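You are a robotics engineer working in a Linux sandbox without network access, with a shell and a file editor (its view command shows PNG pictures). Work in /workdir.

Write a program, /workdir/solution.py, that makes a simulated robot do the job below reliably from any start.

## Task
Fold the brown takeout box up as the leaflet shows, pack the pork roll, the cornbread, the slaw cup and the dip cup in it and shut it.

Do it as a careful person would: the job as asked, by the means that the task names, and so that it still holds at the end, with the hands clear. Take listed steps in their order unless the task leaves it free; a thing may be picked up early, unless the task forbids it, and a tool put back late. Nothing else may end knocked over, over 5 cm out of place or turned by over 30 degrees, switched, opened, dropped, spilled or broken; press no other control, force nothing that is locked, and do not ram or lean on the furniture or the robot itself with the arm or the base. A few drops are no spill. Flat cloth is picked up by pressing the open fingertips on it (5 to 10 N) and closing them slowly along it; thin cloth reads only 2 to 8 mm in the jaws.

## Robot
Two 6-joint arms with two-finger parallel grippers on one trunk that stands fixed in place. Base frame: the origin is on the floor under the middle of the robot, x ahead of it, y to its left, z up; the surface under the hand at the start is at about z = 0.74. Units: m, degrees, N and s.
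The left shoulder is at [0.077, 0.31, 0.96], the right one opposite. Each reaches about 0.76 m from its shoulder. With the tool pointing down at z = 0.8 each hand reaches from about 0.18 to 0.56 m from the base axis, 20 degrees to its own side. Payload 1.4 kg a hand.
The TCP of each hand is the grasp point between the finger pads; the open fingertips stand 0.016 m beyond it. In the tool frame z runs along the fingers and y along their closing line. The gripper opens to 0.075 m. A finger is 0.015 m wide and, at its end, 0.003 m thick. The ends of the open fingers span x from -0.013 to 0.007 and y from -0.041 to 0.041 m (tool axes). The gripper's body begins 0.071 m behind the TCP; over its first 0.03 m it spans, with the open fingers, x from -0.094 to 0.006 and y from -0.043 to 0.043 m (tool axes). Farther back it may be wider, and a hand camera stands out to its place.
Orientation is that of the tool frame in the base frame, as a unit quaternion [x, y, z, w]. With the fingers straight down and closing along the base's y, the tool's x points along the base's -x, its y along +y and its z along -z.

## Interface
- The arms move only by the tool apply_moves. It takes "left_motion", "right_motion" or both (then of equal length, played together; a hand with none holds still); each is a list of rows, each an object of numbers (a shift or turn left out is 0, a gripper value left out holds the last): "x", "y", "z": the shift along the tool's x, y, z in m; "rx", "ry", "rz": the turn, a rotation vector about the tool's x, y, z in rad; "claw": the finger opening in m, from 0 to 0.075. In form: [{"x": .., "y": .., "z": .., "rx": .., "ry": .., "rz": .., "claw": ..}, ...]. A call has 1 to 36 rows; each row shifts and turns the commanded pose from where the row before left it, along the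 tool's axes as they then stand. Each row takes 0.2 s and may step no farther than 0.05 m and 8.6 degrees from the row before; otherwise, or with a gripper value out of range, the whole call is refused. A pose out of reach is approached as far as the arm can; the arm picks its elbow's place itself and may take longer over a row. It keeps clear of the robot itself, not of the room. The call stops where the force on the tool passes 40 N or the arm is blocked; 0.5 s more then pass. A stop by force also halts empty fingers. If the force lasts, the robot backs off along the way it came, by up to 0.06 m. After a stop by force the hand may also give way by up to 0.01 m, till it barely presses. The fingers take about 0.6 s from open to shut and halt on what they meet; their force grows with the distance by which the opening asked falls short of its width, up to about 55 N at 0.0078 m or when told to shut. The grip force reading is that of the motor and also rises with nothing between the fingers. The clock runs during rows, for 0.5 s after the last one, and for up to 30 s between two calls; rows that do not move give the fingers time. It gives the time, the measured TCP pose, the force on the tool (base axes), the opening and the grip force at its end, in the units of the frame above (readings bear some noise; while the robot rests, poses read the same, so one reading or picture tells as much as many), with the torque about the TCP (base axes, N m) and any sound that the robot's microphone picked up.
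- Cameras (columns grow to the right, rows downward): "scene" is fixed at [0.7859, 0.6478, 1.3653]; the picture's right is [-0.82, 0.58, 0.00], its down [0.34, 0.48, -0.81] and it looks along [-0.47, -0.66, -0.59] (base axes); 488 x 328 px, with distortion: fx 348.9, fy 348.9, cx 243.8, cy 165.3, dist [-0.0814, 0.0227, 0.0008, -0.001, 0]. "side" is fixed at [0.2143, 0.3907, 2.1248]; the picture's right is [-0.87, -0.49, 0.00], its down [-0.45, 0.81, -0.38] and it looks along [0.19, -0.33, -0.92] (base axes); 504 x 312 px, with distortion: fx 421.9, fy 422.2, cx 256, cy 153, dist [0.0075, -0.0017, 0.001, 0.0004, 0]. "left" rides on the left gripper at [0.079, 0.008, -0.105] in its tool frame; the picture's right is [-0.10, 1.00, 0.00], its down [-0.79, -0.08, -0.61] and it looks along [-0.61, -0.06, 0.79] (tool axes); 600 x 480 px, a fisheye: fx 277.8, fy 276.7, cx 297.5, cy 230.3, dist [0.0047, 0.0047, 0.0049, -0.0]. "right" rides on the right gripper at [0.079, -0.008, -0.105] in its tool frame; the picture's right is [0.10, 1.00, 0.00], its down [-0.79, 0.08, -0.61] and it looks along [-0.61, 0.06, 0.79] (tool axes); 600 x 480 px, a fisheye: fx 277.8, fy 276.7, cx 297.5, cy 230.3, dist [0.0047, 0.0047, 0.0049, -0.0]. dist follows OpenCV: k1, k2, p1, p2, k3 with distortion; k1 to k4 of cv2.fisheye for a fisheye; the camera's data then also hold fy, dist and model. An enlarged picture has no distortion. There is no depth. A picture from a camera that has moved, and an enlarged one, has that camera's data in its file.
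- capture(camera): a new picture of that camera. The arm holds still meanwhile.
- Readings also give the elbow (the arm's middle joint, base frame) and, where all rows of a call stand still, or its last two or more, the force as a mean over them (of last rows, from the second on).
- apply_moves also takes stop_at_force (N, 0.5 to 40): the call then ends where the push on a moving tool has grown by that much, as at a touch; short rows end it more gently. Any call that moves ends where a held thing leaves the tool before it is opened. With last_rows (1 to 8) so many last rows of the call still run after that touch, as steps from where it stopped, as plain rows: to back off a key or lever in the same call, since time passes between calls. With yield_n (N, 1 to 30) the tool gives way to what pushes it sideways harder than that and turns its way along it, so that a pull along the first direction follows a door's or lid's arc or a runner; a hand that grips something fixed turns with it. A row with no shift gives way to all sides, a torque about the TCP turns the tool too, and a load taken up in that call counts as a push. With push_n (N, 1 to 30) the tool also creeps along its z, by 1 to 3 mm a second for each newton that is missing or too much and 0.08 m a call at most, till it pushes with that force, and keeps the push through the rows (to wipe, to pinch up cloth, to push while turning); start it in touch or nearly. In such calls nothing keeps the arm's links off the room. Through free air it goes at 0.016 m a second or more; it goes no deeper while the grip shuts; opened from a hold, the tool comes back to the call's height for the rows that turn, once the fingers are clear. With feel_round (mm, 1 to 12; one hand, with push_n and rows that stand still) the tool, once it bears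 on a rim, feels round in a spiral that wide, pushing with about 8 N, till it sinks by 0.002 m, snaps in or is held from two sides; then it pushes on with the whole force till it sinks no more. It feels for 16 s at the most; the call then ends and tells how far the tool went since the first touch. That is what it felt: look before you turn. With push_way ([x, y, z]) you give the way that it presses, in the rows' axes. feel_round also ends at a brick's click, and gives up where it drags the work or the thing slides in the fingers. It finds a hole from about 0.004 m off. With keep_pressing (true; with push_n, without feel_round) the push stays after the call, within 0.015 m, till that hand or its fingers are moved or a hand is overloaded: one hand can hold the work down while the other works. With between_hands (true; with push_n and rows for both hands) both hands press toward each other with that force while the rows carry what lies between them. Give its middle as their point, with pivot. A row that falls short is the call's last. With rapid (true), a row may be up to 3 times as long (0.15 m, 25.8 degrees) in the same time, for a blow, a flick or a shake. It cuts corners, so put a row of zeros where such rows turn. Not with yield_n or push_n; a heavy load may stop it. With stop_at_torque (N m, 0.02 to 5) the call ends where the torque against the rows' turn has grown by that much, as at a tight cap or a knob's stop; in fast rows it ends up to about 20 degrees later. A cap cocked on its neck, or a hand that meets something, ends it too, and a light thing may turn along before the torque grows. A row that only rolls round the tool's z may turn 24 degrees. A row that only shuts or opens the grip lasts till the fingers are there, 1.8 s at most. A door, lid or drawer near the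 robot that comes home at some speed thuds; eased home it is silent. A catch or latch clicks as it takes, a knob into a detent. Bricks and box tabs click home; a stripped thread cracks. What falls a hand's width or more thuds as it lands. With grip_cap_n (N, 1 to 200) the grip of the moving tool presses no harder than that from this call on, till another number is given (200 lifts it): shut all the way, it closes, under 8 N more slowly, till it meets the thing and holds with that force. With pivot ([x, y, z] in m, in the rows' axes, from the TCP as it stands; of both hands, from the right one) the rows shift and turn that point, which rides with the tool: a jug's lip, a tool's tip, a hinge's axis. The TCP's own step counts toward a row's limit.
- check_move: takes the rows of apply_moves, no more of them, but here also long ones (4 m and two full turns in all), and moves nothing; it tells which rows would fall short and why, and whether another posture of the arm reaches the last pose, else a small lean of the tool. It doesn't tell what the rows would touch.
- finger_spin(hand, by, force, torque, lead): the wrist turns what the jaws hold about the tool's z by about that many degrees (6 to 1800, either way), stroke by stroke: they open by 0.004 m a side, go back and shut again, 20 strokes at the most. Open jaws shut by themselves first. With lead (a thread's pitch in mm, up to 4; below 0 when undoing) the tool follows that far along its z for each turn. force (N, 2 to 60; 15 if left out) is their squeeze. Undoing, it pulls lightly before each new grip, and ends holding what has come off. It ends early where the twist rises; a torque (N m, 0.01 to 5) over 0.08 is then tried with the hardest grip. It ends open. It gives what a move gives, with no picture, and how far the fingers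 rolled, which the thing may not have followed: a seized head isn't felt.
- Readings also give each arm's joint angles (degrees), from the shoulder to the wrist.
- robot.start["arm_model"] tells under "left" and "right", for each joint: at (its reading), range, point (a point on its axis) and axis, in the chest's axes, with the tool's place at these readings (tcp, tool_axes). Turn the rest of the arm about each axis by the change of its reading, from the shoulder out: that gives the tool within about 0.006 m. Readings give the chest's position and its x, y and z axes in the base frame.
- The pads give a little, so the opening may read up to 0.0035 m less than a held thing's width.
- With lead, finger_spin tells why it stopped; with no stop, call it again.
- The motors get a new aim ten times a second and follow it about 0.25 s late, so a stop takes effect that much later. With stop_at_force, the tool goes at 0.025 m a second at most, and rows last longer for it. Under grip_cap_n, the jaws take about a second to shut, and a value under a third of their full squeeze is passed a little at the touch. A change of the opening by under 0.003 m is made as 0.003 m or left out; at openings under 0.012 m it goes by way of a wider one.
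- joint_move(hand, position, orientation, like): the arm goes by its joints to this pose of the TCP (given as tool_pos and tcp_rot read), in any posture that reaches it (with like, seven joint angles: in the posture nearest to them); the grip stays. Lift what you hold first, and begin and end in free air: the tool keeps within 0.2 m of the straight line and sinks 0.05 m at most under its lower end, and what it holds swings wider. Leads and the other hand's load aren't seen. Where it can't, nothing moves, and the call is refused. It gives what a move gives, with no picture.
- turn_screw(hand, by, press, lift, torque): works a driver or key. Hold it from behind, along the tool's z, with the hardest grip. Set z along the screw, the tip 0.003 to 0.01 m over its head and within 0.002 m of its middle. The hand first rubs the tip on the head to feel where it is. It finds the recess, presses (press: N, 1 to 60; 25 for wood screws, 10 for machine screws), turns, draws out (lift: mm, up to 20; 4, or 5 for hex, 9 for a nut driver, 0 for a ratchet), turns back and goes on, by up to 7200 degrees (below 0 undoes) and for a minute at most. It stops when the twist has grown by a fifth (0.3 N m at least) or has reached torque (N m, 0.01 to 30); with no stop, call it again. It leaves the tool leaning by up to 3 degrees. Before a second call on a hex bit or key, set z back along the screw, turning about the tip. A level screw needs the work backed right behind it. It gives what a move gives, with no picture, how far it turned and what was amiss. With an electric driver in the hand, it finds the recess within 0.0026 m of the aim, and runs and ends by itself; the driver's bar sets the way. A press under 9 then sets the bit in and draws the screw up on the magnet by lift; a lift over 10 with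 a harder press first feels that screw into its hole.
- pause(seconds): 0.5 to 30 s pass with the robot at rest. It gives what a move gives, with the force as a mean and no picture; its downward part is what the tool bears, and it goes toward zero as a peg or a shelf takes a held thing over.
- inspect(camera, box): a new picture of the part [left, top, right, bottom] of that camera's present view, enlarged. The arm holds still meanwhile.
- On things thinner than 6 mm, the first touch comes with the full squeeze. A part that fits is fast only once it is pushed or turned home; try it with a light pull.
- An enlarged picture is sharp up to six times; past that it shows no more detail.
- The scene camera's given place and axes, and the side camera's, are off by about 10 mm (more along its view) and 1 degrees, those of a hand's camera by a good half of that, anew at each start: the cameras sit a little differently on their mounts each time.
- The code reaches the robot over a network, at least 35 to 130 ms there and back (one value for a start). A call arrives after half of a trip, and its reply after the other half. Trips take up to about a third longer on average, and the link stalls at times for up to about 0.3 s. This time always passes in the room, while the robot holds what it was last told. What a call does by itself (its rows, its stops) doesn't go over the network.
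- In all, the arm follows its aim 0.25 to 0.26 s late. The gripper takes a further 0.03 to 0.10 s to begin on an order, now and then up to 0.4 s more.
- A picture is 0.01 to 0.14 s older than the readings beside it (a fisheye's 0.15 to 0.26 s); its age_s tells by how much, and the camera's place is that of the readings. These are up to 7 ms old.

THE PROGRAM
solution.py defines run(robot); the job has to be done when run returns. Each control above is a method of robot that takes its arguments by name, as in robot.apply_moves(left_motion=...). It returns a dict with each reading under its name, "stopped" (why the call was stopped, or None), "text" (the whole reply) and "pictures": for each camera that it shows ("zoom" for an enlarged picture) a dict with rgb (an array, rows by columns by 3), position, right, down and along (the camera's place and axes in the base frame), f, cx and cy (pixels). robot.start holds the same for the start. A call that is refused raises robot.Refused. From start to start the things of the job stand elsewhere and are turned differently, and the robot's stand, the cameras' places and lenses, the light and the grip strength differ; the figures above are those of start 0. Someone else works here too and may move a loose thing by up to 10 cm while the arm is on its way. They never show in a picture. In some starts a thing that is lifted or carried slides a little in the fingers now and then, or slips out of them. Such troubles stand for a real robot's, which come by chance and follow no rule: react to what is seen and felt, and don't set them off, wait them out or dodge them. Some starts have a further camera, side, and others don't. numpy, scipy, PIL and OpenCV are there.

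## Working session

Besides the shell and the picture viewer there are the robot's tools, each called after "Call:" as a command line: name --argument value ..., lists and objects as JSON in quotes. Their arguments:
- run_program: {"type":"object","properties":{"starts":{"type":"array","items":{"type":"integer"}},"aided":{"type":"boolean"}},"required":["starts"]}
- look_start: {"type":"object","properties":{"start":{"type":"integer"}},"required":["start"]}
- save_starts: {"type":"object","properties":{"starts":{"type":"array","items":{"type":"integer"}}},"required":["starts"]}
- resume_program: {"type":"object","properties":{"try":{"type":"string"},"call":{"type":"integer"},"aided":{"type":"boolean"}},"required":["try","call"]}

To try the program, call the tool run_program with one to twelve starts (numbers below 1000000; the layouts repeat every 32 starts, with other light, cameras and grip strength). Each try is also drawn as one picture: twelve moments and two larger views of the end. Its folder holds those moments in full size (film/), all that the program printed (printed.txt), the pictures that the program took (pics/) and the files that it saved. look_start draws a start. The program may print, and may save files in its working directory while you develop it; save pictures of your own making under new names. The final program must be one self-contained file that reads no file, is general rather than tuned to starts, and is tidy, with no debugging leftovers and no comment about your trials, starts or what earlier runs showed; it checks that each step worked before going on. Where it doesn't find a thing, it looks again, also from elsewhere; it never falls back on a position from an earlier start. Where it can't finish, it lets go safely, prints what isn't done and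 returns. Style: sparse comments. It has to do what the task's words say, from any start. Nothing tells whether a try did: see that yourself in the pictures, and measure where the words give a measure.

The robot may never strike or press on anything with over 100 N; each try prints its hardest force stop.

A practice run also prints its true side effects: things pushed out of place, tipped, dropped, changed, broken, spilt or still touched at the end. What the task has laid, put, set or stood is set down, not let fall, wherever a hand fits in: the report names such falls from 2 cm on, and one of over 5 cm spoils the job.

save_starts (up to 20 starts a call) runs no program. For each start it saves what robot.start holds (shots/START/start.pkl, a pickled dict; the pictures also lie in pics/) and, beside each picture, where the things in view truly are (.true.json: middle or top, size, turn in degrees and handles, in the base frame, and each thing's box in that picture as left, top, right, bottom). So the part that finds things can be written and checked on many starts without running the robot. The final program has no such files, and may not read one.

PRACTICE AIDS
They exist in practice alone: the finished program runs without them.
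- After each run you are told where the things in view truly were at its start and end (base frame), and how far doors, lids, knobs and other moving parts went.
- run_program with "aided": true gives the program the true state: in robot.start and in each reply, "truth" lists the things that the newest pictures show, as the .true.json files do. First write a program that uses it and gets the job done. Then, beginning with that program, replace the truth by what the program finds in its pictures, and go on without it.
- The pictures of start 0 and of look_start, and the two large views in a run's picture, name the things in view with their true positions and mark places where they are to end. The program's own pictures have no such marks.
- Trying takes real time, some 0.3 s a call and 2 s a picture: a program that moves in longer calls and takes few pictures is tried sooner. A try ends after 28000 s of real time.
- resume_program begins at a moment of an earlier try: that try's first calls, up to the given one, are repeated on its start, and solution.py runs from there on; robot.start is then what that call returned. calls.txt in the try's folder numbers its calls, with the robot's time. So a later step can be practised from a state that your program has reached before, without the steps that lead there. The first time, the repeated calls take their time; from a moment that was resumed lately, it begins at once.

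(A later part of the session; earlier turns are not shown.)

```bash
cd /workdir && cat src/f_cell.py src/h_job.py
```

```text
# How unsure the places of a fixed camera and of a hand's camera are, in metres and radians.
ROUGH, FINE = ((0.012, 0.02), (0.012, 0.07)), ((0.0005, 0.001), (0.002, 0.006))
REACHES = 0.04, 0.025, 0.015, 0.008, 0.004, 0.002


class Cell:
    """What is known of the things on the table, and the moves and pictures by which it is learnt."""

    def __init__(self, robot):
        self.robot, self.lenses = robot, robot.start['pictures']
        self.arms = Arm(robot, 'right'), Arm(robot, 'left')
        self.arms[0].other, self.arms[1].other = self.arms[::-1]
        self.gains = {name: balance(picture) for name, picture in self.lenses.items()}
        self.fixed = {name: told_pose(picture) for name, picture in self.lenses.items() if name not in SIDE}
        self.box, self.leaflet, self.table = Box(0.4, 0, 180), None, None
        self.foods, self.packed, self.focus = {}, {}, vec(0, 0.05, 0.02)

    def contents(self, box):
        return [Food(name, *box.w(x, y, 0)[:2], box.yaw + turn, TABLE + CARD) for name, (x, y, turn) in self.packed.items()]

    def things(self, but=(), box=None):
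        """The slabs that the arms must keep off; till all is surveyed, they are taken generously."""
        slabs = self.leaflet.slabs() if self.leaflet else []
        if not self.table:
            return [(middle, R, half + 0.025) for middle, R, half in slabs] + [(vec(0.5, 0, TABLE), np.eye(3), vec(1, 1, 0.045))]
        return slabs + [slab for food in [*self.foods.values(), *self.contents(box or self.box)] if food.name not in but for slab in food.slabs()]

    def balls(self, arm):
        return cloud(arm, arm.q, ik(arm.name, *arm.cmd)[0], arm.claw)

    def way_to(self, arm, tip, R, claw=0.0, other=None):
        way = route(arm, arm.q, arm.joints(tip, R), self.box, self.things(), other or self.balls(arm.other), max(claw, arm.claw))
        return np.r_[[arm.q], way]

    def travel(self, arm, tip, R, claw=0.0, way=None):
        if arm.adrift:
            arm.resync()
        arm.shift, arm.bias, arm.burden = ZERO, np.zeros(6), ZERO
        arm.take_stock()
        way = self.way_to(arm, tip, R, claw) if way is None else way
        arm.path([Point(*pose, claw=claw) for pose in thin(arm, way)], step=0.048, turn=8.4, grip_cap_n=200)

    def rest(self, arm, target, others=()):
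        other = [np.concatenate(part) for part in zip(bulk(*self.balls(arm.other)), *others)]
        q = plan_rest(arm, self.lenses[arm.name], target, self.box, self.things(), [eye for eye, _ in self.fixed.values()], other)
        self.travel(arm, *arm.pose(q), arm.claw)
        arm.watched = target

    def watch(self, arms=None, target=None):
        target = self.box.w(self.focus) if target is None else target
        for arm in arms or sorted(self.arms, key=lambda a: -a.pos[2]):
            if arm.watched is None or norm(arm.watched - target) > 0.1:
                self.rest(arm, target)

    def make_way(self, arm, balls):
        if ball_gap(*self.balls(arm), *balls) < 0.06:
            self.rest(arm, self.box.w(self.focus), [bulk(*balls)])

    def clear_for(self, arm, poses):
        """Gets the other arm out of the way of this one's points."""
        q = np.array([arm.joints(*point[:2]) for point in poses])
        self.make_way(arm.other, cloud(arm, q, [loaded(arm.name, a, point[2]) for a, point in zip(q, poses)], WIDE))

    def shot(self, name, doubts=FINE, zoom=None, picture=None):
        """A new picture; of a fixed camera, the part that shows the given points."""
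        arm = {arm.name: arm for arm in self.arms}.get(name)
        eye, R = arm.camera(arm.q) if arm else self.fixed[name]
        if zoom is not None and not arm:
            uv, size = project(self.lenses[name], (zoom - eye) @ R), np.array(self.lenses[name]['rgb'].shape[1::-1])
            part = np.r_[np.clip(uv.min(0) - 10, 0, size - 60), np.clip(uv.max(0) + 10, 60, size)]
            picture = self.robot.inspect(camera=name, box=part.astype(int).tolist())['pictures']['zoom']
        picture = picture or self.robot.capture(camera=name)['pictures'][name]
        balls = [np.concatenate(part) for part in zip(*(a.body(a.q, a.width, screen) for a in self.arms))]
        return Shot(picture, (eye, R), doubts[bool(arm)], self.gains[name], balls, TRUNK)

    def shots(self, P, hands=None):
        return [self.shot(name, zoom=P) for name in [*self.fixed, *(arm.name for arm in hands or self.arms)]]

    def around(self, margin):
        return np.concatenate([self.box.rim() + way * margin for way in (UP, *hor(vec(0, 90, 180, 270)))])

    def find_things(self):
        """Finds the blank and the leaflet roughly, from other places if need be."""
        shots = [self.shot(name, ROUGH, picture=picture) for name, picture in self.lenses.items()]
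        for y, turn in ((0.42, 20), (0.22, 0), (0.32, 45), (None, None)):
            box = find_blank(shots)
            self.leaflet = find_leaflet(shots) if box else None
            if self.leaflet:
                self.box = box
                return
            for arm in self.arms if y else ():
                self.travel(arm, vec(0.27, y * SIDE[arm.name], 1.0), rz(-turn * SIDE[arm.name]) @ frame(lean(0, 15), hor(180)), WIDE)
            shots = [self.shot(name, ROUGH) for name in self.lenses]
        raise Failed('the blank and its leaflet are not to be seen')

    def fingertips(self, arm, pictures):
        """The pixels of the open fingers' tips on which several pictures agree."""
        tips = []
        for y in vec(-1, 1) * (arm.width / 2 + 0.0013):
            guess, lower = (arm.tip_pixel(pictures[0], y, arm.cal, back) for back in (0, 0.01))
            found = [find_fingertip(picture, self.gains[arm.name], guess, guess - lower) for picture in pictures]
            found = np.reshape([uv for uv in found if uv is not None], (-1, 2))
            log('   tips', arm.name, guess, (found - guess).T)  #D
            found = found[(norm(found - found[:, None]) < 1.5).sum(1) > max(1, len(found) / 2)]
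            tips += [(y, *np.median(found, 0))] if len(found) else []
        return tips

    def calibrate(self):
        """Learns each arm's errors from its camera's views of the blank."""
        views, pictures, tips = ({arm: [] for arm in self.arms} for _ in range(3))
        for count in (8, 4, 4):
            for arm in [arm for arm in self.arms if len(views[arm]) < 6 or not tips[arm]]:
                tour = plan_views(arm, self.lenses[arm.name], self.box, self.things(), count)
                self.make_way(arm.other, cloud(arm, tour, tour, WIDE))
                for q in tour:
                    self.travel(arm, *arm.pose(q), WIDE)
                    shot = self.shot(arm.name, ROUGH)
                    pictures[arm].append(shot.lens)
                    if refine(self.box, [shot], REACHES, ZERO)[0] >= 45:
                        views[arm].append((arm.q, self.box.b(shot.eye), self.box.R.T @ shot.R))
            if min(map(len, views.values())) >= 4:
                calibrate(self.arms, self.box, views, tips, self.lenses)
                tips = {arm: self.fingertips(arm, pictures[arm]) for arm in self.arms}
                note('views', views={a.name: views[a] for a in views}, tips={a.name: tips[a] for a in tips}, box=self.box.pose)  #D
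                misfit = calibrate(self.arms, self.box, views, tips, self.lenses)
                log('   misfit %.2f' % misfit, [len(v) for v in views.values()], self.box.pose * [1000, 1000, 1], *[a.cal / CAL_SIGMA for a in self.arms])  #D
                if misfit < 2 and all(len(views[arm]) >= 6 and tips[arm] for arm in self.arms):
                    return
        raise Failed('the hands\' cameras have seen too little of the blank')

    def survey(self):
        """Brings the cameras and the arms into one frame and finds all things in it."""
        self.find_things()
        self.calibrate()
        self.watch()
        for name in self.fixed:
            shot = self.shot(name, ROUGH, self.around(0.04))
            count = refine(self.box, [shot], REACHES, ZERO)[0]
            log('   fixed', name, count, (shot.eye - self.fixed[name][0]) * 1000, np.degrees(logm(shot.R @ self.fixed[name][1].T)))  #D
            self.fixed[name] = (shot.eye, shot.R) if count > 50 else None
        self.fixed = {name: pose for name, pose in self.fixed.items() if pose}
        shots = [self.shot(name) for name in [*self.fixed, *SIDE]]
        locate(self.leaflet, shots, (0.03, 0.03, 5), (0.02, 0.012, 0.008), 1000)
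        table = find_table(shots[:len(self.fixed)] or shots, self.box)
        self.find_foods(Food.KINDS, self.box.w(0, -0.36, 0), 0.3)
        table.bear(np.concatenate([self.box.w(PANELS['base'][3]), [self.leaflet.c]] + [food.balls()[0] for food in self.foods.values()]))
        self.table = table

    def spot(self, name, shots, near, spread, floor=TABLE):
        """Looks for one food in the pictures."""
        others = [slab for food in [*self.foods.values(), *self.contents(self.box)] if food.name != name for slab in food.slabs()]
        others += self.leaflet.slabs() + (self.box.shape() if name == 'pork roll' and floor == TABLE else [])
        found = find_food(name, [shot.without(others) for shot in shots], near, spread, self.box.slabs(), floor)
        note('food', name=name, shots=shots, near=near, spread=spread, others=others, floor=floor, found=found, box=self.box, leaflet=self.leaflet)  #D
        found = judge_food(self, name, found, near, spread, floor)  #D
        return found

    def find_foods(self, names, near, spread):
        """Finds the foods on the table round that place, else further off."""
        names = sorted(names, key=lambda name: name == 'pork roll')
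        for shift, wider in ((ZERO, 0), (vec(0, 0.15, 0), 0.1), (vec(0.1, -0.15, 0), 0.2), (vec(-0.1, 0, 0), 0.3)):
            self.watch(target=near + shift)
            shots = self.shots(near + hor(np.arange(0, 360, 45)) * (spread + wider))
            for name in list(names):
                self.foods.pop(name, None)
                found = self.spot(name, shots, near, spread + wider)
                if found:
                    self.foods[name] = found
                    names.remove(name)
            if not names:
                return
        raise Failed(f'the {names[0]} is not to be seen')

    def look(self, turned=(), spread=0.0, hands=None):
        """Fits the box to new pictures: its pose within the spread, and the hinges that may have turned far."""
        if not hands:
            self.watch()
        shots = [shot.without(self.things()) for shot in self.shots(self.around(spread + 0.02), hands)]
        note('look', shots=shots, box=self.box, turned=turned, spread=spread, things=self.things(), still=bool(hands))  #D
        seen = fit_box(self.box, shots, turned, spread) or fit_box(self.box, shots, turned, 0.13)
        seen = judge(self, seen)  #D
        if not seen:
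            raise Failed('the box is not to be made out')

    def glance(self, arm):
        """Checks from close by that the box is where it was, and takes up the arm's small error."""
        shot = self.shot(arm.name).without(self.things())
        note('glance', shots=[shot], box=self.box, things=self.things(), arm=arm.name, tip=arm.pos)  #D
        tip, box = (arm.pos - shot.eye) @ shot.R, self.box.bent({})
        count = refine(box, [shot], (0.008, 0.004, 0.002), ZERO, {name: 2 for name in NAMES if box.angles[name]})[0]
        share, seen = outline_share(box, [shot])
        log('   glance', arm.name, count, '%.2f' % share, seen, (shot.eye + shot.R @ tip - arm.pos) * 1000)  #D
        share = 1  #D
        if seen > 40 and share < 0.3:
            raise Failed('the box has moved')
        if count > 30:
            arm.shift = arm.shift + capped(shot.eye + shot.R @ tip - arm.pos, 0.005)


STAGES = ('near', 'far') + FRONT_EARS + BACK_EARS, ('top',), ('pack',), ('far wing', 'near wing', 'flap'), ('back',), ('shut',)
GOOD, TRIES = 0.55, 6


def alike(a, b):
    return (norm(a[..., :2] - b[:2]) < 0.035) & (np.abs(wrap(a[..., 2] - b[2])) < 10)


class Job(Hands):
    def __init__(self, robot):
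        super().__init__(robot)
        self.tries, self.shunned = dict.fromkeys(STEPS, 0), {step: [] for step in STEPS}
        self.stage, self.clicks, self.locked = 0, 0, False

    def done(self, step):
        angles = self.box.angles
        if step == 'pack':
            return not self.foods
        if step == 'shut':
            return angles['back'] > 80 and angles['back'] + angles['lid'] > 172
        if step == 'top':
            return self.locked and (self.clicks >= 2 or self.tries[step] >= 3)
        return angles[step] >= STEPS[step].enough - 1.5 * max(0, self.tries[step] - 1)

    def left(self):
        now = [step for stage in STAGES[self.stage:self.stage + 1] for step in stage if not self.done(step)]
        return now + [step for stage in STAGES[self.stage + 1:] for step in stage]

    def merit(self, step, box, but=()):
        """How well the hands could do the step with the box there."""
        if step == 'pack':
            return 1.5 - site(step, box, box.pose[None], self.leaflet, self.table, [])[0][0]
        if step == 'shut':
            return plan_shut(self.arms, box, self.things(but, box)).merit
        nipping = 1
        if box.angles[step] < STEPS[step].nip:
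            nipping, box = plan_bite(self.arms, box, step, self.things(but, box)).merit + 0.15, box.bent({step: STEPS[step].nip + 4})
        return nipping if nipping < 0.3 else min(nipping, max([plan.merit for plan in self.pair_plans(box, step, but)[0]], default=-1))

    def in_the_way(self, slabs, room=ROOMY):
        return [name for name, food in self.foods.items() if slab_gap(*food.balls(), slabs) < room]

    def sweeps_over(self, step, box, goal):
        return claim(step, goal) + [slab for share in (0.2, 0.4, 0.6, 0.8) for slab in between(box, goal, share).shape() if norm(goal.c - box.c) > 0.01]

    def suits(self, step, least):
        """Whether the step can be done with the box where it is."""
        gap = site(step, self.box, self.box.pose[None], self.leaflet, self.table, [])[1][0]
        shunned = any(alike(self.box.pose, pose) for pose in self.shunned[step])
        return gap > 0 and not shunned and not self.in_the_way(claim(step, self.box), 0.012) and self.merit(step, self.box) > least

    def choose(self, steps):
        """Where the box should stand for the first step, and all the room that it will need till it is packed."""
        step, best = steps[0], (-np.inf, 0)
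        poses, boxes, costs = itinerary(steps, self.box, self.leaflet, self.table, list(self.foods.values()))
        cost = costs[0] + 3 * np.any([alike(poses, pose) for pose in self.shunned[step]], 0)
        for _ in range(8):
            k = np.argmin(cost)
            goal = self.box.moved(poses[k])
            best = max(best, (self.merit(step, goal, self.in_the_way(self.sweeps_over(step, self.box, goal))), k))
            log('  try', step, poses[k] * [1000, 1000, 1], 'cost %.2f merit %.2f' % (cost[k], best[0]))  #D
            if best[0] > GOOD + 0.05:
                break
            cost[alike(poses, poses[k])] += 2
        if best[0] < 0.25:
            raise Failed(f'there is no place for the step "{step}"')
        k, last, claimed = best[1], self.box, []
        for step, box, cost in list(zip(steps, boxes, costs))[:steps.index('pack') + 1 if 'pack' in steps else 0]:
            k = np.argmin(cost) if claimed and cost[k] > cost.min() + MOVE else k
            claimed.append(self.sweeps_over(step, box.moved(last.pose), box.moved(poses[k])))
            last = box.moved(poses[k])
        return self.box.moved(poses[best[1]]), claimed

    def shelve(self, name, claimed):
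        """Moves a food to a free place within easy reach: if possible, one that the box won't need later either."""
        for count in range(len(claimed), 0, -1):
            goals = shelves(self.foods[name], self.box.shape() + sum(claimed[:count], []), self.things([name]), self.table)
            if goals and plan_carry(self.arms, self.foods[name], goals, self.box, self.things([name])).arm:
                self.carry(name, goals)
                return
        raise Failed(f'there is no room for the {name}')

    def move_box(self, goal):
        for _ in range(4):
            if norm(goal.c - self.box.c) < 0.012 and abs(wrap(goal.yaw - self.box.yaw)) < 4:
                return
            for share in (1, 0.6, 0.35):
                stop, things = between(self.box, goal, share), self.things(self.packed)
                merit, arm, how = plan_haul(self.arms, self.box, stop, things) if self.locked else plan_drag(self.arms, self.box, stop, self.table, things, 10)
                if merit > 0.45:
                    break
            log(' move %.2f' % merit, arm and arm.name, share, self.box.pose * [1000, 1000, 1], goal.pose * [1000, 1000, 1])  #D
            if merit < 0.1:
                raise Failed('the hands can\'t move the box')
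            if self.locked:
                self.haul(how)
            else:
                self.drag(arm, *how, stop, 10)
            self.look(spread=0.03)

    def arrange(self, step):
        """Clears foods away and moves the box till the step can be done."""
        for least in (GOOD, 0.4, 0.25):
            if self.suits(step, least):
                return
            goal, claimed = self.choose(self.left())
            for name in self.in_the_way(claimed[0]) if claimed else ():
                self.shelve(name, claimed)
            self.move_box(goal)

    def places(self, name):
        """Where the food goes in the box: the pork roll along the back, the rest in a row before it."""
        taken = {other: x for other, (x, *_) in self.packed.items()}
        if name == 'pork roll':
            spots = [(0, 0.053)]
        elif name == 'dip cup':
            spots = [((taken['cornbread'] + taken['slaw cup']) / 2, -0.034)]
        else:
            spots = [(x, -0.034) for x in (-0.057, 0.057) if x * taken.get('cornbread', 0) <= 0]
        return [Food(name, *self.box.w(x, y, 0)[:2], self.box.yaw, TABLE + CARD) for x, y in spots]

    def pack(self):
        for name in [name for name in Food.KINDS if name in self.foods]:
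            if plan_carry(self.arms, self.foods[name], self.places(name), self.box, self.things([name])).merit < 0.3:
                self.shelve(name, [[]])
            arm = self.carry(name, self.places(name))
            self.find_packed(name, [arm])

    def find_packed(self, name, hands=None):
        """Looks for the food in the box; tells whether it is there."""
        found = self.spot(name, self.shots(self.box.w(PANELS['base'][3]) * 1, hands), self.box.c, 0.1, TABLE + CARD)
        if found and (np.abs(self.box.b(found.c)[:2]) < 0.075).all():
            self.packed[name] = *self.box.b(found.c)[:2], found.yaw - self.box.yaw
            del self.foods[name]
            log('   packed', name, vec(*self.packed[name]) * [1000, 1000, 1])  #D
        elif hands:
            raise Failed(f'the {name} is not to be seen in the box')
        return name in self.packed

    def do(self, step):
        self.focus = vec(0, 0.2 if self.stage in (3, 4) else 0, 0.02)
        self.arrange(step)
        if step in PANELS:
            self.lift(step)
        if step == 'top':
            self.clicks += self.lock_front()
            self.locked = self.box.angles['front'] > 80
        else:
            {'pack': self.pack, 'back': self.lift_lid, 'shut': self.shut}.get(step, lambda: self.fold(step))()

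    def free_hands(self):
        """Takes the load off both hands and draws them back from whatever they touch."""
        for arm in self.arms:
            arm.bias, arm.burden = np.zeros(6), ZERO
            arm.take_stock()
        for arm in sorted(self.arms, key=lambda a: -a.pos[2]):
            if arm.pos[2] < TABLE + 0.06 or room(arm, arm.q, self.box, self.things(), (), arm.width) < 0.025:
                try:
                    withdraw(arm, min(WIDE, arm.width + 0.02) if arm.width > 0.0015 else None, 4)
                except Failed:
                    continue

    def recover(self, step):
        self.free_hands()
        self.look({'top': CHAIN[:2], 'shut': ['back', 'lid'], 'pack': []}.get(step, [step]), 0.04)
        for name, food in list(self.foods.items()):
            if not (self.locked and self.find_packed(name)) and not self.spot(name, self.shots(food.c + hor(vec(0, 120, 240)) * 0.15), food.c, 0.01):
                self.find_foods([name], food.c, 0.16)

    def work(self):
        while self.stage < len(STAGES):
            step = next((step for step in STAGES[self.stage] if not self.done(step)), None)
            if not step:
                self.stage += 1
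                continue
            checkpoint(self, step)  #D
            self.tries[step] += 1
            if self.tries[step] > TRIES:
                raise Failed(f'the step "{step}" does not succeed')
            if self.tries[step] > 2:
                self.shunned[step].append(self.box.pose)
            try:
                self.do(step)
            except Failed as reason:
                print(f'Trouble at the step "{step}": {reason}')
                self.recover(step)


def run(robot):
    job = Job(robot)
    try:
        job.survey()
        job.work()
    except (Failed, robot.Refused) as reason:
        print(f'Stopped: {reason}. Not done: {", ".join(job.left())}.')
        job.free_hands()
```

```bash
cd /workdir && cat src/g_hands.py
```

```text
class Pin:
    """Shut fingers that hold the card down and meet the other hand's push."""

    def __init__(self, arm, tip, R, load):
        arm.path([Point(tip - UP * 0.002, R, rows=2), Point(tip, R, -UP * 4), Point(tip, R, -UP * load)], step=0.02)
        log('   pin', arm.name, (arm.pos - tip) * 1000)  #D
        arm.check(0.015)
        self.arm, self.load, self.anchor, self.counter = arm, load, arm.pos, ZERO

    @property
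    def slid(self):
        return (self.arm.pos - self.anchor) * [1, 1, 0]

    def against(self, way):
        self.counter = capped(self.counter - self.slid * 40, 1.5)
        return [Point(*self.arm.goal, capped(self.counter - point.force * [1, 1, 0], 0.45 * self.load) - UP * self.load) for point in way]

    def lift(self):
        tip, R = self.arm.goal[0] + self.slid, self.arm.goal[1]
        self.arm.path([Point(tip, R, -UP * 3), Point(tip + UP * 0.008, R), Point(tip - R[:, 2] * 0.04, R)], step=0.02)


def braced(arm, pin, way, **options):
    """Moves one hand while the other meets its push; tells how far the held card has slid."""
    play({arm: way} | ({pin.arm: pin.against(way)} if pin else {}), step=0.02, **options)
    if pin and norm(pin.slid) > 0.025:
        raise Failed('the card has slid away')
    return pin.slid if pin else ZERO


def pose_of(touch, R):
    return touch.tips(touch.turn @ R), touch.turn @ R


def withdraw(arm, claw=None, rows=0):
    tip, R = arm.goal
    arm.path([Point(tip, R, claw=claw, rows=rows)] * bool(rows) + [Point(tip - R[:, 2] * 0.05, R)], grip_cap_n=200)


SQUEEZE = {'pork roll': 4.5, 'cornbread': 4, 'slaw cup': 6, 'dip cup': 6}
WEIGHT = {'pork roll': 2, 'cornbread': 0.6, 'slaw cup': 0.8, 'dip cup': 0.5}


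class Hands(Cell):
    """The things that the hands can do."""

    def pair_plans(self, box, name, but=()):
        sweeps, spots, load = pair_job(box, name)
        spots = [spot for spot in spots if self.table.inside(spot) > 0.02]
        arms = self.arms[::-1] if name in ('near', 'top') + FRONT_EARS else self.arms
        return plan_pair(arms, sweeps, spots, load, self.things(but, box)), load

    def enter(self, option, way=None):
        """Brings the hand to just before its first touch."""
        arm, first = option.arm, option.sweep.touches[0]
        tip, R = pose_of(first, option.R)
        self.travel(arm, option.entry, R, first.width, way)
        self.glance(arm)
        arm.go(tip + first.away * 0.012)
        arm.settle()
        arm.check(0.008)

    def pair(self, name):
        """Holds the card down with one hand and brings the other to the panel."""
        plans, load = self.pair_plans(self.box, name)
        for merit, option, spot, grip in [plan for plan in plans[:6] if plan.merit > 0.15]:
            arm, first = option.arm, option.sweep.touches[0]
            q = arm.other.joints(spot, grip)
            pinning = cloud(arm.other, q, [q, loaded(arm.other.name, q, -UP * load)])
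            try:
                self.make_way(arm, pinning)
                ways = self.way_to(arm.other, spot - grip[:, 2] * 0.04, grip), self.way_to(arm, option.entry, first.turn @ option.R, first.width, pinning)
            except Failed:
                log('   no way')  #D
                continue
            log(' pair %.2f' % merit, name, arm.name, 'z', option.R[:, 2] @ self.box.R, 'x', option.R[:, 0] @ self.box.R, 'pin', self.box.b(spot)[:2] * 1000, grip[:, 2] @ self.box.R)  #D
            self.travel(arm.other, None, None, way=ways[0])
            arm.other.go(spot + UP * 0.006)
            arm.other.settle()
            pin = Pin(arm.other, spot, grip, load)
            self.enter(option, ways[1])
            return arm, pin, option
        raise Failed(f'the hands can\'t get at the {name} panel together')

    def part(self, arm, pin):
        self.watch([arm])
        pin.lift()

    def stroke(self, arm, pin, R, touches):
        """Follows the touches, and pushes harder where the panel lags; tells the poses that it went through."""
        poses, first = [pose_of(touch, R) for touch in touches], touches[0]
        slid = drift = found = ZERO
        if first.thrust:
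            tip, axes = poses[0]
            slid = braced(arm, pin, [Point(tip - first.away * 0.004, axes, rows=3), Point(tip, axes, -first.away * first.thrust, rows=3)])
            found = first.away * np.clip((arm.pos - slid - tip) @ first.away, -0.008, 0.008)
            say(arm, first, tip + slid, slid)  #D
        extra = 0.0
        for (tip, axes), touch in zip(poses[1:], touches[1:]):
            for _ in range(4 if touch.thrust > 1 or touch is touches[-1] or touch.name.endswith(('wing', 'flap')) else 1):
                slid = braced(arm, pin, [Point(tip + slid + found + drift, axes, touch.force - touch.away * extra, claw=touch.width, rows=2)], grip_cap_n=30)
                say(arm, touch, tip + slid + found, slid)  #D
                error = tip + slid + found - arm.pos
                lag = -error @ touch.away
                drift, extra = np.clip(drift + 0.7 * error, -0.025, 0.025), np.clip(extra + 200 * lag, 0, 6)
                if lag > (0.015 if touch.name == 'lid' else 0.03):
                    raise Failed(f'the {touch.name} panel is stuck')
                if lag < 0.0025:
                    break
        return [Point(tip + slid + found, axes) for tip, axes in poses]

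    def crease(self, arm, pin, touch, R):
        """Bears on a folded wall till it has sunk far enough to stay upright afterwards."""
        hinge, M = self.box.bent({touch.name: 0}).hinge(touch.name)

        def polar():
            out, along, up = (arm.pos - hinge) @ M
            return 0.044 - np.hypot(out, up), np.degrees(np.arctan2(up, out)), along

        along, sunk, pull, first = polar()[2], 0.0, 0.0, None
        for step in range(11):
            short, _, now = polar()
            pull += 80 * short
            axes = M @ ry(-142 - sunk)
            force = axes[:, 2] * norm(touch.force) * min(1, 0.35 * (step + 1))
            force = force * arm.bearable(arm.pos, R, force) + axes[:, 0] * np.clip(pull + 200 * short, -4, 5)
            braced(arm, pin, [Point(arm.pos + M[:, 1] * (along - now), R, force, rows=3)])
            if step >= 2:
                first = first or polar()[1]
                sunk = max(0, polar()[1] - first)
            log('   crease short %.1f a %.1f sunk %.1f' % (polar()[0] * 1000, polar()[1], sunk), force @ axes, tstr(touch.name))  #D
            if sunk > 13:
                break

    def fold(self, name):
        arm, pin, option = self.pair(name)
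        touches = [touch for touch in option.sweep.touches if norm(touch.force) < 8]
        way = self.stroke(arm, pin, option.R, touches)
        if len(touches) < len(option.sweep.touches):
            self.crease(arm, pin, option.sweep.touches[-1], option.R)
        else:
            self.robot.pause(seconds=2)
        log('   held', tstr())  #D
        rest = STEPS[name].rest
        braced(arm, pin, [point for point, touch in zip(way, touches) if touch.box.angles[name] > rest - 28][::-1])
        self.box.angles[name] = rest
        tip, R = arm.goal
        braced(arm, pin, [Point(tip - R[:, 2] * 0.05, R)])
        self.part(arm, pin)
        self.look([name])

    def lock_front(self):
        """Rolls the inner wall over, squeezes it against the front wall and pushes its tabs into their slots."""
        arm, pin, option = self.pair('top')
        sweep, R, before = option.sweep, option.R, arm.clicks
        tip = self.stroke(arm, pin, R, sweep.touches)[-1].tip + sweep.clamp.tips(R) - sweep.touches[-1].tips(R)
        for width in (0.027, 0.021, 0.015, 0.009, 0.0):
            braced(arm, pin, [Point(tip, R, -UP * 2, claw=width, rows=3)], grip_cap_n=40)
            log('   clamp', arm.width * 1000, arm.squeeze, (arm.pos - tip) @ self.box.R * 1000, tstr())  #D
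        tip = arm.pos
        for force, cap in ((8, 30), (14, 40), (18, 15), (18, 8)) if 0.005 < arm.width < 0.016 else ():
            arm.path([Point(tip, R, -UP * force * arm.bearable(tip, R, -UP * force), claw=0, rows=8)], grip_cap_n=cap)
            log('   push', force, cap, '%.2f' % arm.bearable(tip, R, -UP * force), arm.width * 1000, arm.squeeze, (arm.pos - tip) @ self.box.R * 1000, arm.clicks, tstr())  #D
        self.box.angles.update(LOCKED)
        tip = np.r_[tip[:2], arm.pos[2]]
        arm.path([Point(tip, R, -UP * 2, rows=2), Point(tip, R, claw=0.045, rows=5), Point(tip + UP * 0.07, R)], grip_cap_n=200)
        self.part(arm, pin)
        self.look(['front'])
        return arm.clicks - before

    def land(self, arm, bite, roll, share):
        high = bite.point(roll, WIDE, 0.02 + bite.length * sind(bite.box.angles[bite.name]))
        self.clear_for(arm, bite.moments())
        self.travel(arm, *high[:2], WIDE)
        self.glance(arm)
        arm.path([bite.point(roll, WIDE, 0.007)])
        arm.settle()
        arm.path([bite.point(roll, WIDE, -0.001, rows=2), bite.point(roll, WIDE, 0, 9, 0, share, rows=2)])
        arm.check(0.012)

    def let_go(self, arm, bite, roll):
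        bite.foot = bite.foot + 0.7 * bite.slip(arm, roll)
        way = bite.point(roll, arm.width, 0, 8), bite.point(roll, WIDE, 0, 5, claw=WIDE, rows=3), bite.point(roll * 0.7, WIDE, 0.008), bite.point(0, WIDE, 0.07)
        arm.path(way, grip_cap_n=200)

    def nip(self, arm, bite, level):
        """Takes the panel between its edge and the crease and rolls it up; tells by how much the hand should lean more next time."""
        angle, top = bite.box.angles[bite.name], bite.top
        roll, share = (level, 0.4) if angle < 7 else (min(2, level + angle / 8), 0)
        self.land(arm, bite, roll, share)
        st('press', bite, arm)  #D
        width = bite.length * cosd(angle) + 0.005
        bite.foot = bite.foot + bite.M[:, 0] * (bite.behind - 0.005)
        arm.path([bite.point(roll, width, 0, 9, 0, share, claw=width, rows=4)], grip_cap_n=200)
        st('close', bite, arm)  #D
        slip = bite.slip(arm, roll)
        if arm.squeeze < 2.5:
            self.let_go(arm, bite, roll)
            return 0.9 if slip @ bite.M[:, 0] > 0.002 else -0.9
        bite.foot = bite.foot + 0.7 * slip
        way = [bite.point(roll, width, 0, 22, 1, share, rows=2), bite.point(roll + 0.5, width, 0, 22, 1, claw=width - 0.0035, rows=2)]
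        way += [bite.point(r, width - 0.002, 0, 22 - r / 6, 1 - r / 20, 0, 0.2) for r in np.linspace(4, top, 7)]
        arm.path(way + [way[-1]._replace(rows=2)])
        st('top', bite, arm)  #D
        held = arm.squeeze > 1.5
        self.let_go(arm, bite, top)
        return 0 if held else -0.4

    def lift(self, name):
        """Nips a flat panel till it stands high enough for a finger to get under it."""
        level, arms, goal = -2.0, self.arms, STEPS[name].nip
        for attempt in range(8):
            if sum(self.box.angles[n] for n in (CHAIN[1:] if name == 'top' else [name])) >= goal * min(1, 1.4 - 0.1 * attempt):
                return
            merit, arm, bite = plan_bite(arms, self.box, name, self.things())
            if merit < 0.15:
                break
            log(' nip %.2f' % merit, name, arm.name, 'level %.1f' % level, 'top', bite.top, bite.stance[:, 2], bite.stance[:, 0])  #D
            level, arms = level + self.nip(arm, bite, level), [arm]
            self.box.angles[name] = max(self.box.angles[name], 10)
            self.look([name], hands=arms)
        raise Failed(f'the {name} panel stays flat')

    def lift_lid(self):
        """Raises the lid by a wing, so that it stays off the table."""
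        arm, pin, option = self.pair('back')
        way = [Point(*pose_of(touch, option.R), touch.box.hinge('lid')[1] @ vec(0.5, 0, 1), rows=2) for touch in option.sweep.touches]
        arm.go(way[0].tip)
        arm.grip(0, 8)
        log('   wing', arm.width * 1000, arm.squeeze)  #D
        for point in way[1:]:
            braced(arm, pin, [point])
            say(arm, option.sweep.touches[0], point.tip, pin.slid)  #D
        self.robot.pause(seconds=5)
        log('   held', tstr())  #D
        braced(arm, pin, [Point(*point[:2]) for point in way[-2:1:-1] or way[:1]])
        withdraw(arm, 0.03, 3)
        self.box.angles.update(back=18, lid=1)
        self.part(arm, pin)
        self.look(['back'])

    def shut(self):
        merit, arm, how = plan_shut(self.arms, self.box, self.things())
        if merit < 0.15:
            raise Failed('the hands can\'t get at the lid together')
        (press, tuck, stop), other = how, arm.other
        log(' shut %.2f' % merit, arm.name, press.R[:, 2] @ self.box.R, (tuck.sweep.touches[0].turn @ tuck.R)[:, 2] @ self.box.R, stop.R[:, 2] @ self.box.R)  #D
        self.make_way(other, press.balls)
        self.enter(press)
        self.stroke(arm, None, press.R, press.sweep.touches)
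        self.box.angles.update(back=90, lid=67)
        self.enter(tuck)
        first, caged, *touches = tuck.sweep.touches
        other.go(*pose_of(caged, tuck.R))
        other.settle(1)
        arm.path([Point(arm.pos + first.away * 0.015, press.R), Point(arm.pos + first.away * 0.02 - press.R[:, 2] * 0.03, press.R)])
        log('   caged', tstr())  #D
        self.box.angles.update(back=86, lid=71)
        foot = stop.sweep.touches[0]
        tip = foot.tips(stop.R) - foot.away * 0.001
        self.travel(arm, stop.entry, stop.R)
        for point, times in (tip + foot.away * 0.011 + UP * 0.004, 2), (tip + UP * 0.003, 1):
            arm.go(point)
            arm.settle(times)
        pin, drift = Pin(arm, tip, stop.R, 8), ZERO
        for touch in touches:
            tip, R = pose_of(touch, tuck.R)
            for _ in range(4):
                slid = braced(other, pin, [Point(tip + drift, R, touch.force, claw=touch.width, rows=2)])
                say(other, touch, tip, slid)  #D
                error = tip - other.pos
                drift = np.clip(drift + 0.7 * error, -0.025, 0.025)
                if error @ touch.inward < 0.002 and abs(error @ touch.away) < 0.003:
                    break
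        self.robot.pause(seconds=5)
        other.path([Point(other.pos + UP * z, R, rows=2) for z in (0.004, 0.012, 0.03, 0.06)])
        self.box.angles.update(back=89, lid=92, flap=86)
        self.part(other, pin)
        self.watch()
        self.robot.pause(seconds=8)
        self.look(['back', 'lid'])

    def drag(self, arm, spot, stance, goal, load):
        """Slides the card with the open fingers pressed on it."""
        box = self.box
        ends = [(b.w(spot) + UP * lowest(b.R @ stance), b.R @ stance, -UP * load) for b in (box, between(box, goal, 0.5), goal)]
        tip, R, _ = ends[0]
        self.clear_for(arm, ends)
        self.travel(arm, tip + UP * 0.05, R, WIDE)
        self.glance(arm)
        arm.go(tip + UP * 0.006)
        arm.settle()
        arm.path([Point(tip - UP * 0.002, R, rows=2), Point(tip, R, -UP * load, rows=2)])
        arm.check(0.015)
        held, extra = (box.b(arm.pos), box.R.T @ arm.pose(arm.q)[1]), ZERO
        for _ in range(5):
            shift, turn = goal.w(spot) - box.w(spot), wrap(goal.yaw - box.yaw)
            log('   left', shift * 1000, '%.1f' % turn, tstr())  #D
            if norm(shift) < 0.005 and abs(turn) < 2:
                break
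            force, torque = (unit(shift) * 0.5 * min(1, norm(shift) / 0.01) - UP) * load + extra, UP * np.clip(turn / 20, -0.2, 0.2)
            stops = [between(box, goal, share) for share in np.linspace(0, 1, 2 + int(norm(shift) / 0.03 + abs(turn) / 8))]
            arm.path([Point(b.w(spot) + UP * lowest(R), b.R @ stance, force, torque) for b in stops], step=0.02, turn=5)
            yaw = azimuth((arm.pose(arm.q)[1] @ held[1].T)[:, 0])
            box.set(*(arm.pos - rz(yaw) @ held[0])[:2], yaw)
            extra = np.clip(extra + (goal.w(spot) - box.w(spot)) * 100, -3, 3)
        tip, R = box.w(spot) + UP * lowest(R), box.R @ stance
        arm.path([Point(tip, R, -UP * load, rows=2), Point(tip, R, -UP * 2), Point(tip + UP * 0.01, R), Point(tip + UP * 0.05, R)], step=0.02)

    def haul(self, option):
        """Pulls the box along by its front wall."""
        arm, touches = option.arm, option.sweep.touches
        self.make_way(arm.other, option.balls)
        self.enter(option)
        arm.go(touches[0].P)
        arm.grip(0, 20)
        log('   wall', arm.width * 1000, arm.squeeze)  #D
        if 0.005 < arm.width < 0.018:
            arm.path([Point(*pose_of(touch, option.R)) for touch in touches[1:]], step=0.02, turn=5)
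            arm.settle(3)
            self.box.set(*(touches[-1].box.c + arm.pos - touches[-1].P)[:2], touches[-1].box.yaw)
            log('   left', (arm.pos - touches[-1].P) * 1000, tstr())  #D
        arm.bias, arm.goal = np.zeros(6), (arm.pos, arm.goal[1])
        withdraw(arm, 0.025, 3)

    def hover(self, name, goals):
        """Brings the open hand over the food as its camera shows it; tells how to carry it from there."""
        for _ in range(4):
            food = self.foods[name]
            merit, arm, how = plan_carry(self.arms, food, goals, self.box, self.things([name]))
            if not arm:
                break
            tip, R, goal, turn = how
            log(' carry %.2f' % merit, name, arm.name, tip * 1000, R[:, 2], goal.pose * [1000, 1000, 1], '%.0f' % turn)  #D
            self.clear_for(arm, [(at.w(tip) + UP * z, at.R @ R, ZERO) for at in stations(food, goal, turn)[::2] for z in (0, HIGH)])
            self.travel(arm, food.w(tip) + UP * 0.065, food.R @ R, food.wide)
            arm.go(food.w(tip) + UP * 0.045)
            arm.settle()
            found = self.spot(name, [self.shot(arm.name)], food.c, 0.03)
            if not found:
                self.find_foods([name], food.c, 0.14)
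                continue
            period = food.turns()[1]
            change = 0 if food.round else (found.yaw - food.yaw + period / 2) % period - period / 2
            self.foods[name] = Food(name, *found.c[:2], food.yaw + change)
            log('   seen', (found.c - food.c) * 1000, '%.1f' % change)  #D
            if norm(found.c - food.c) < 0.008 and abs(change) < 8:
                return arm, tip, R, goal, turn - change
        raise Failed(f'the hands can\'t get at the {name}')

    def set_down(self, arm, food, tip, R):
        """Lowers the held food onto that place and leaves it there."""
        end = food.w(tip)
        arm.go(end + UP * 0.006, food.R @ R, step=0.02)
        arm.settle(1)
        arm.go(end - UP * 0.003, step=0.005)
        log('   down', arm.width * 1000, (arm.pos - end) * 1000, fstr(food.name))  #D
        arm.burden = ZERO
        arm.path([Point(end, food.R @ R, claw=min(food.wide, max(food.loose, arm.width + 0.009)), rows=4)], grip_cap_n=200)
        arm.go(end + UP * HIGH, step=0.02)

    def carry(self, name, goals):
        """Takes the food to one of the goals; tells where it was set down."""
        arm, tip, R, goal, turn = self.hover(name, goals)
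        food = self.foods[name]
        stops, goal = stations(food, goal, turn), Food(name, *goal.c[:2], food.yaw + turn, goal.floor)
        way = [Point(at.w(tip) + UP * z, at.R @ R) for at, z in zip(stops, heights(arm, stops, tip, R, self.box, self.things([name])))]
        arm.go(food.w(tip) + UP * 0.03, food.R @ R)
        arm.go(food.w(tip), step=0.015)
        arm.settle(1)
        arm.check(0.008)
        arm.path([Point(*arm.goal, claw=0, rows=4)], grip_cap_n=SQUEEZE[name])
        width, arm.burden = arm.width, UP * WEIGHT[name]
        log('   shut', arm.width * 1000, arm.squeeze, (arm.pos - food.w(tip)) * 1000, fstr(name))  #D
        try:
            for leg in way[:1], way[1:]:
                if not max(0.6 * food.size[1], width - 0.008) < arm.width < food.size[1] + 0.012:
                    raise Failed(f'the {name} is not in the hand')
                arm.path(leg, slips=0)
                log('   leg', arm.width * 1000, arm.squeeze, (arm.pos - arm.goal[0]) * 1000, fstr(name))  #D
            arm.settle()
            if arm.width < width - 0.008:
                raise Failed(f'the {name} has slipped from the hand')
        except Failed:
            arm.take_stock()
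            if arm.width > 0.6 * food.size[1]:
                arm.path(way[np.argmin([apart(arm.goal, point) for point in way])::-1])
                self.set_down(arm, food, tip, R)
            self.foods[name] = stops[np.argmin([apart(arm.goal, point) for point in way])]
            raise
        if goal.floor > TABLE:
            self.glance(arm)
        self.set_down(arm, goal, tip, R)
        self.foods[name] = goal
        return arm
```

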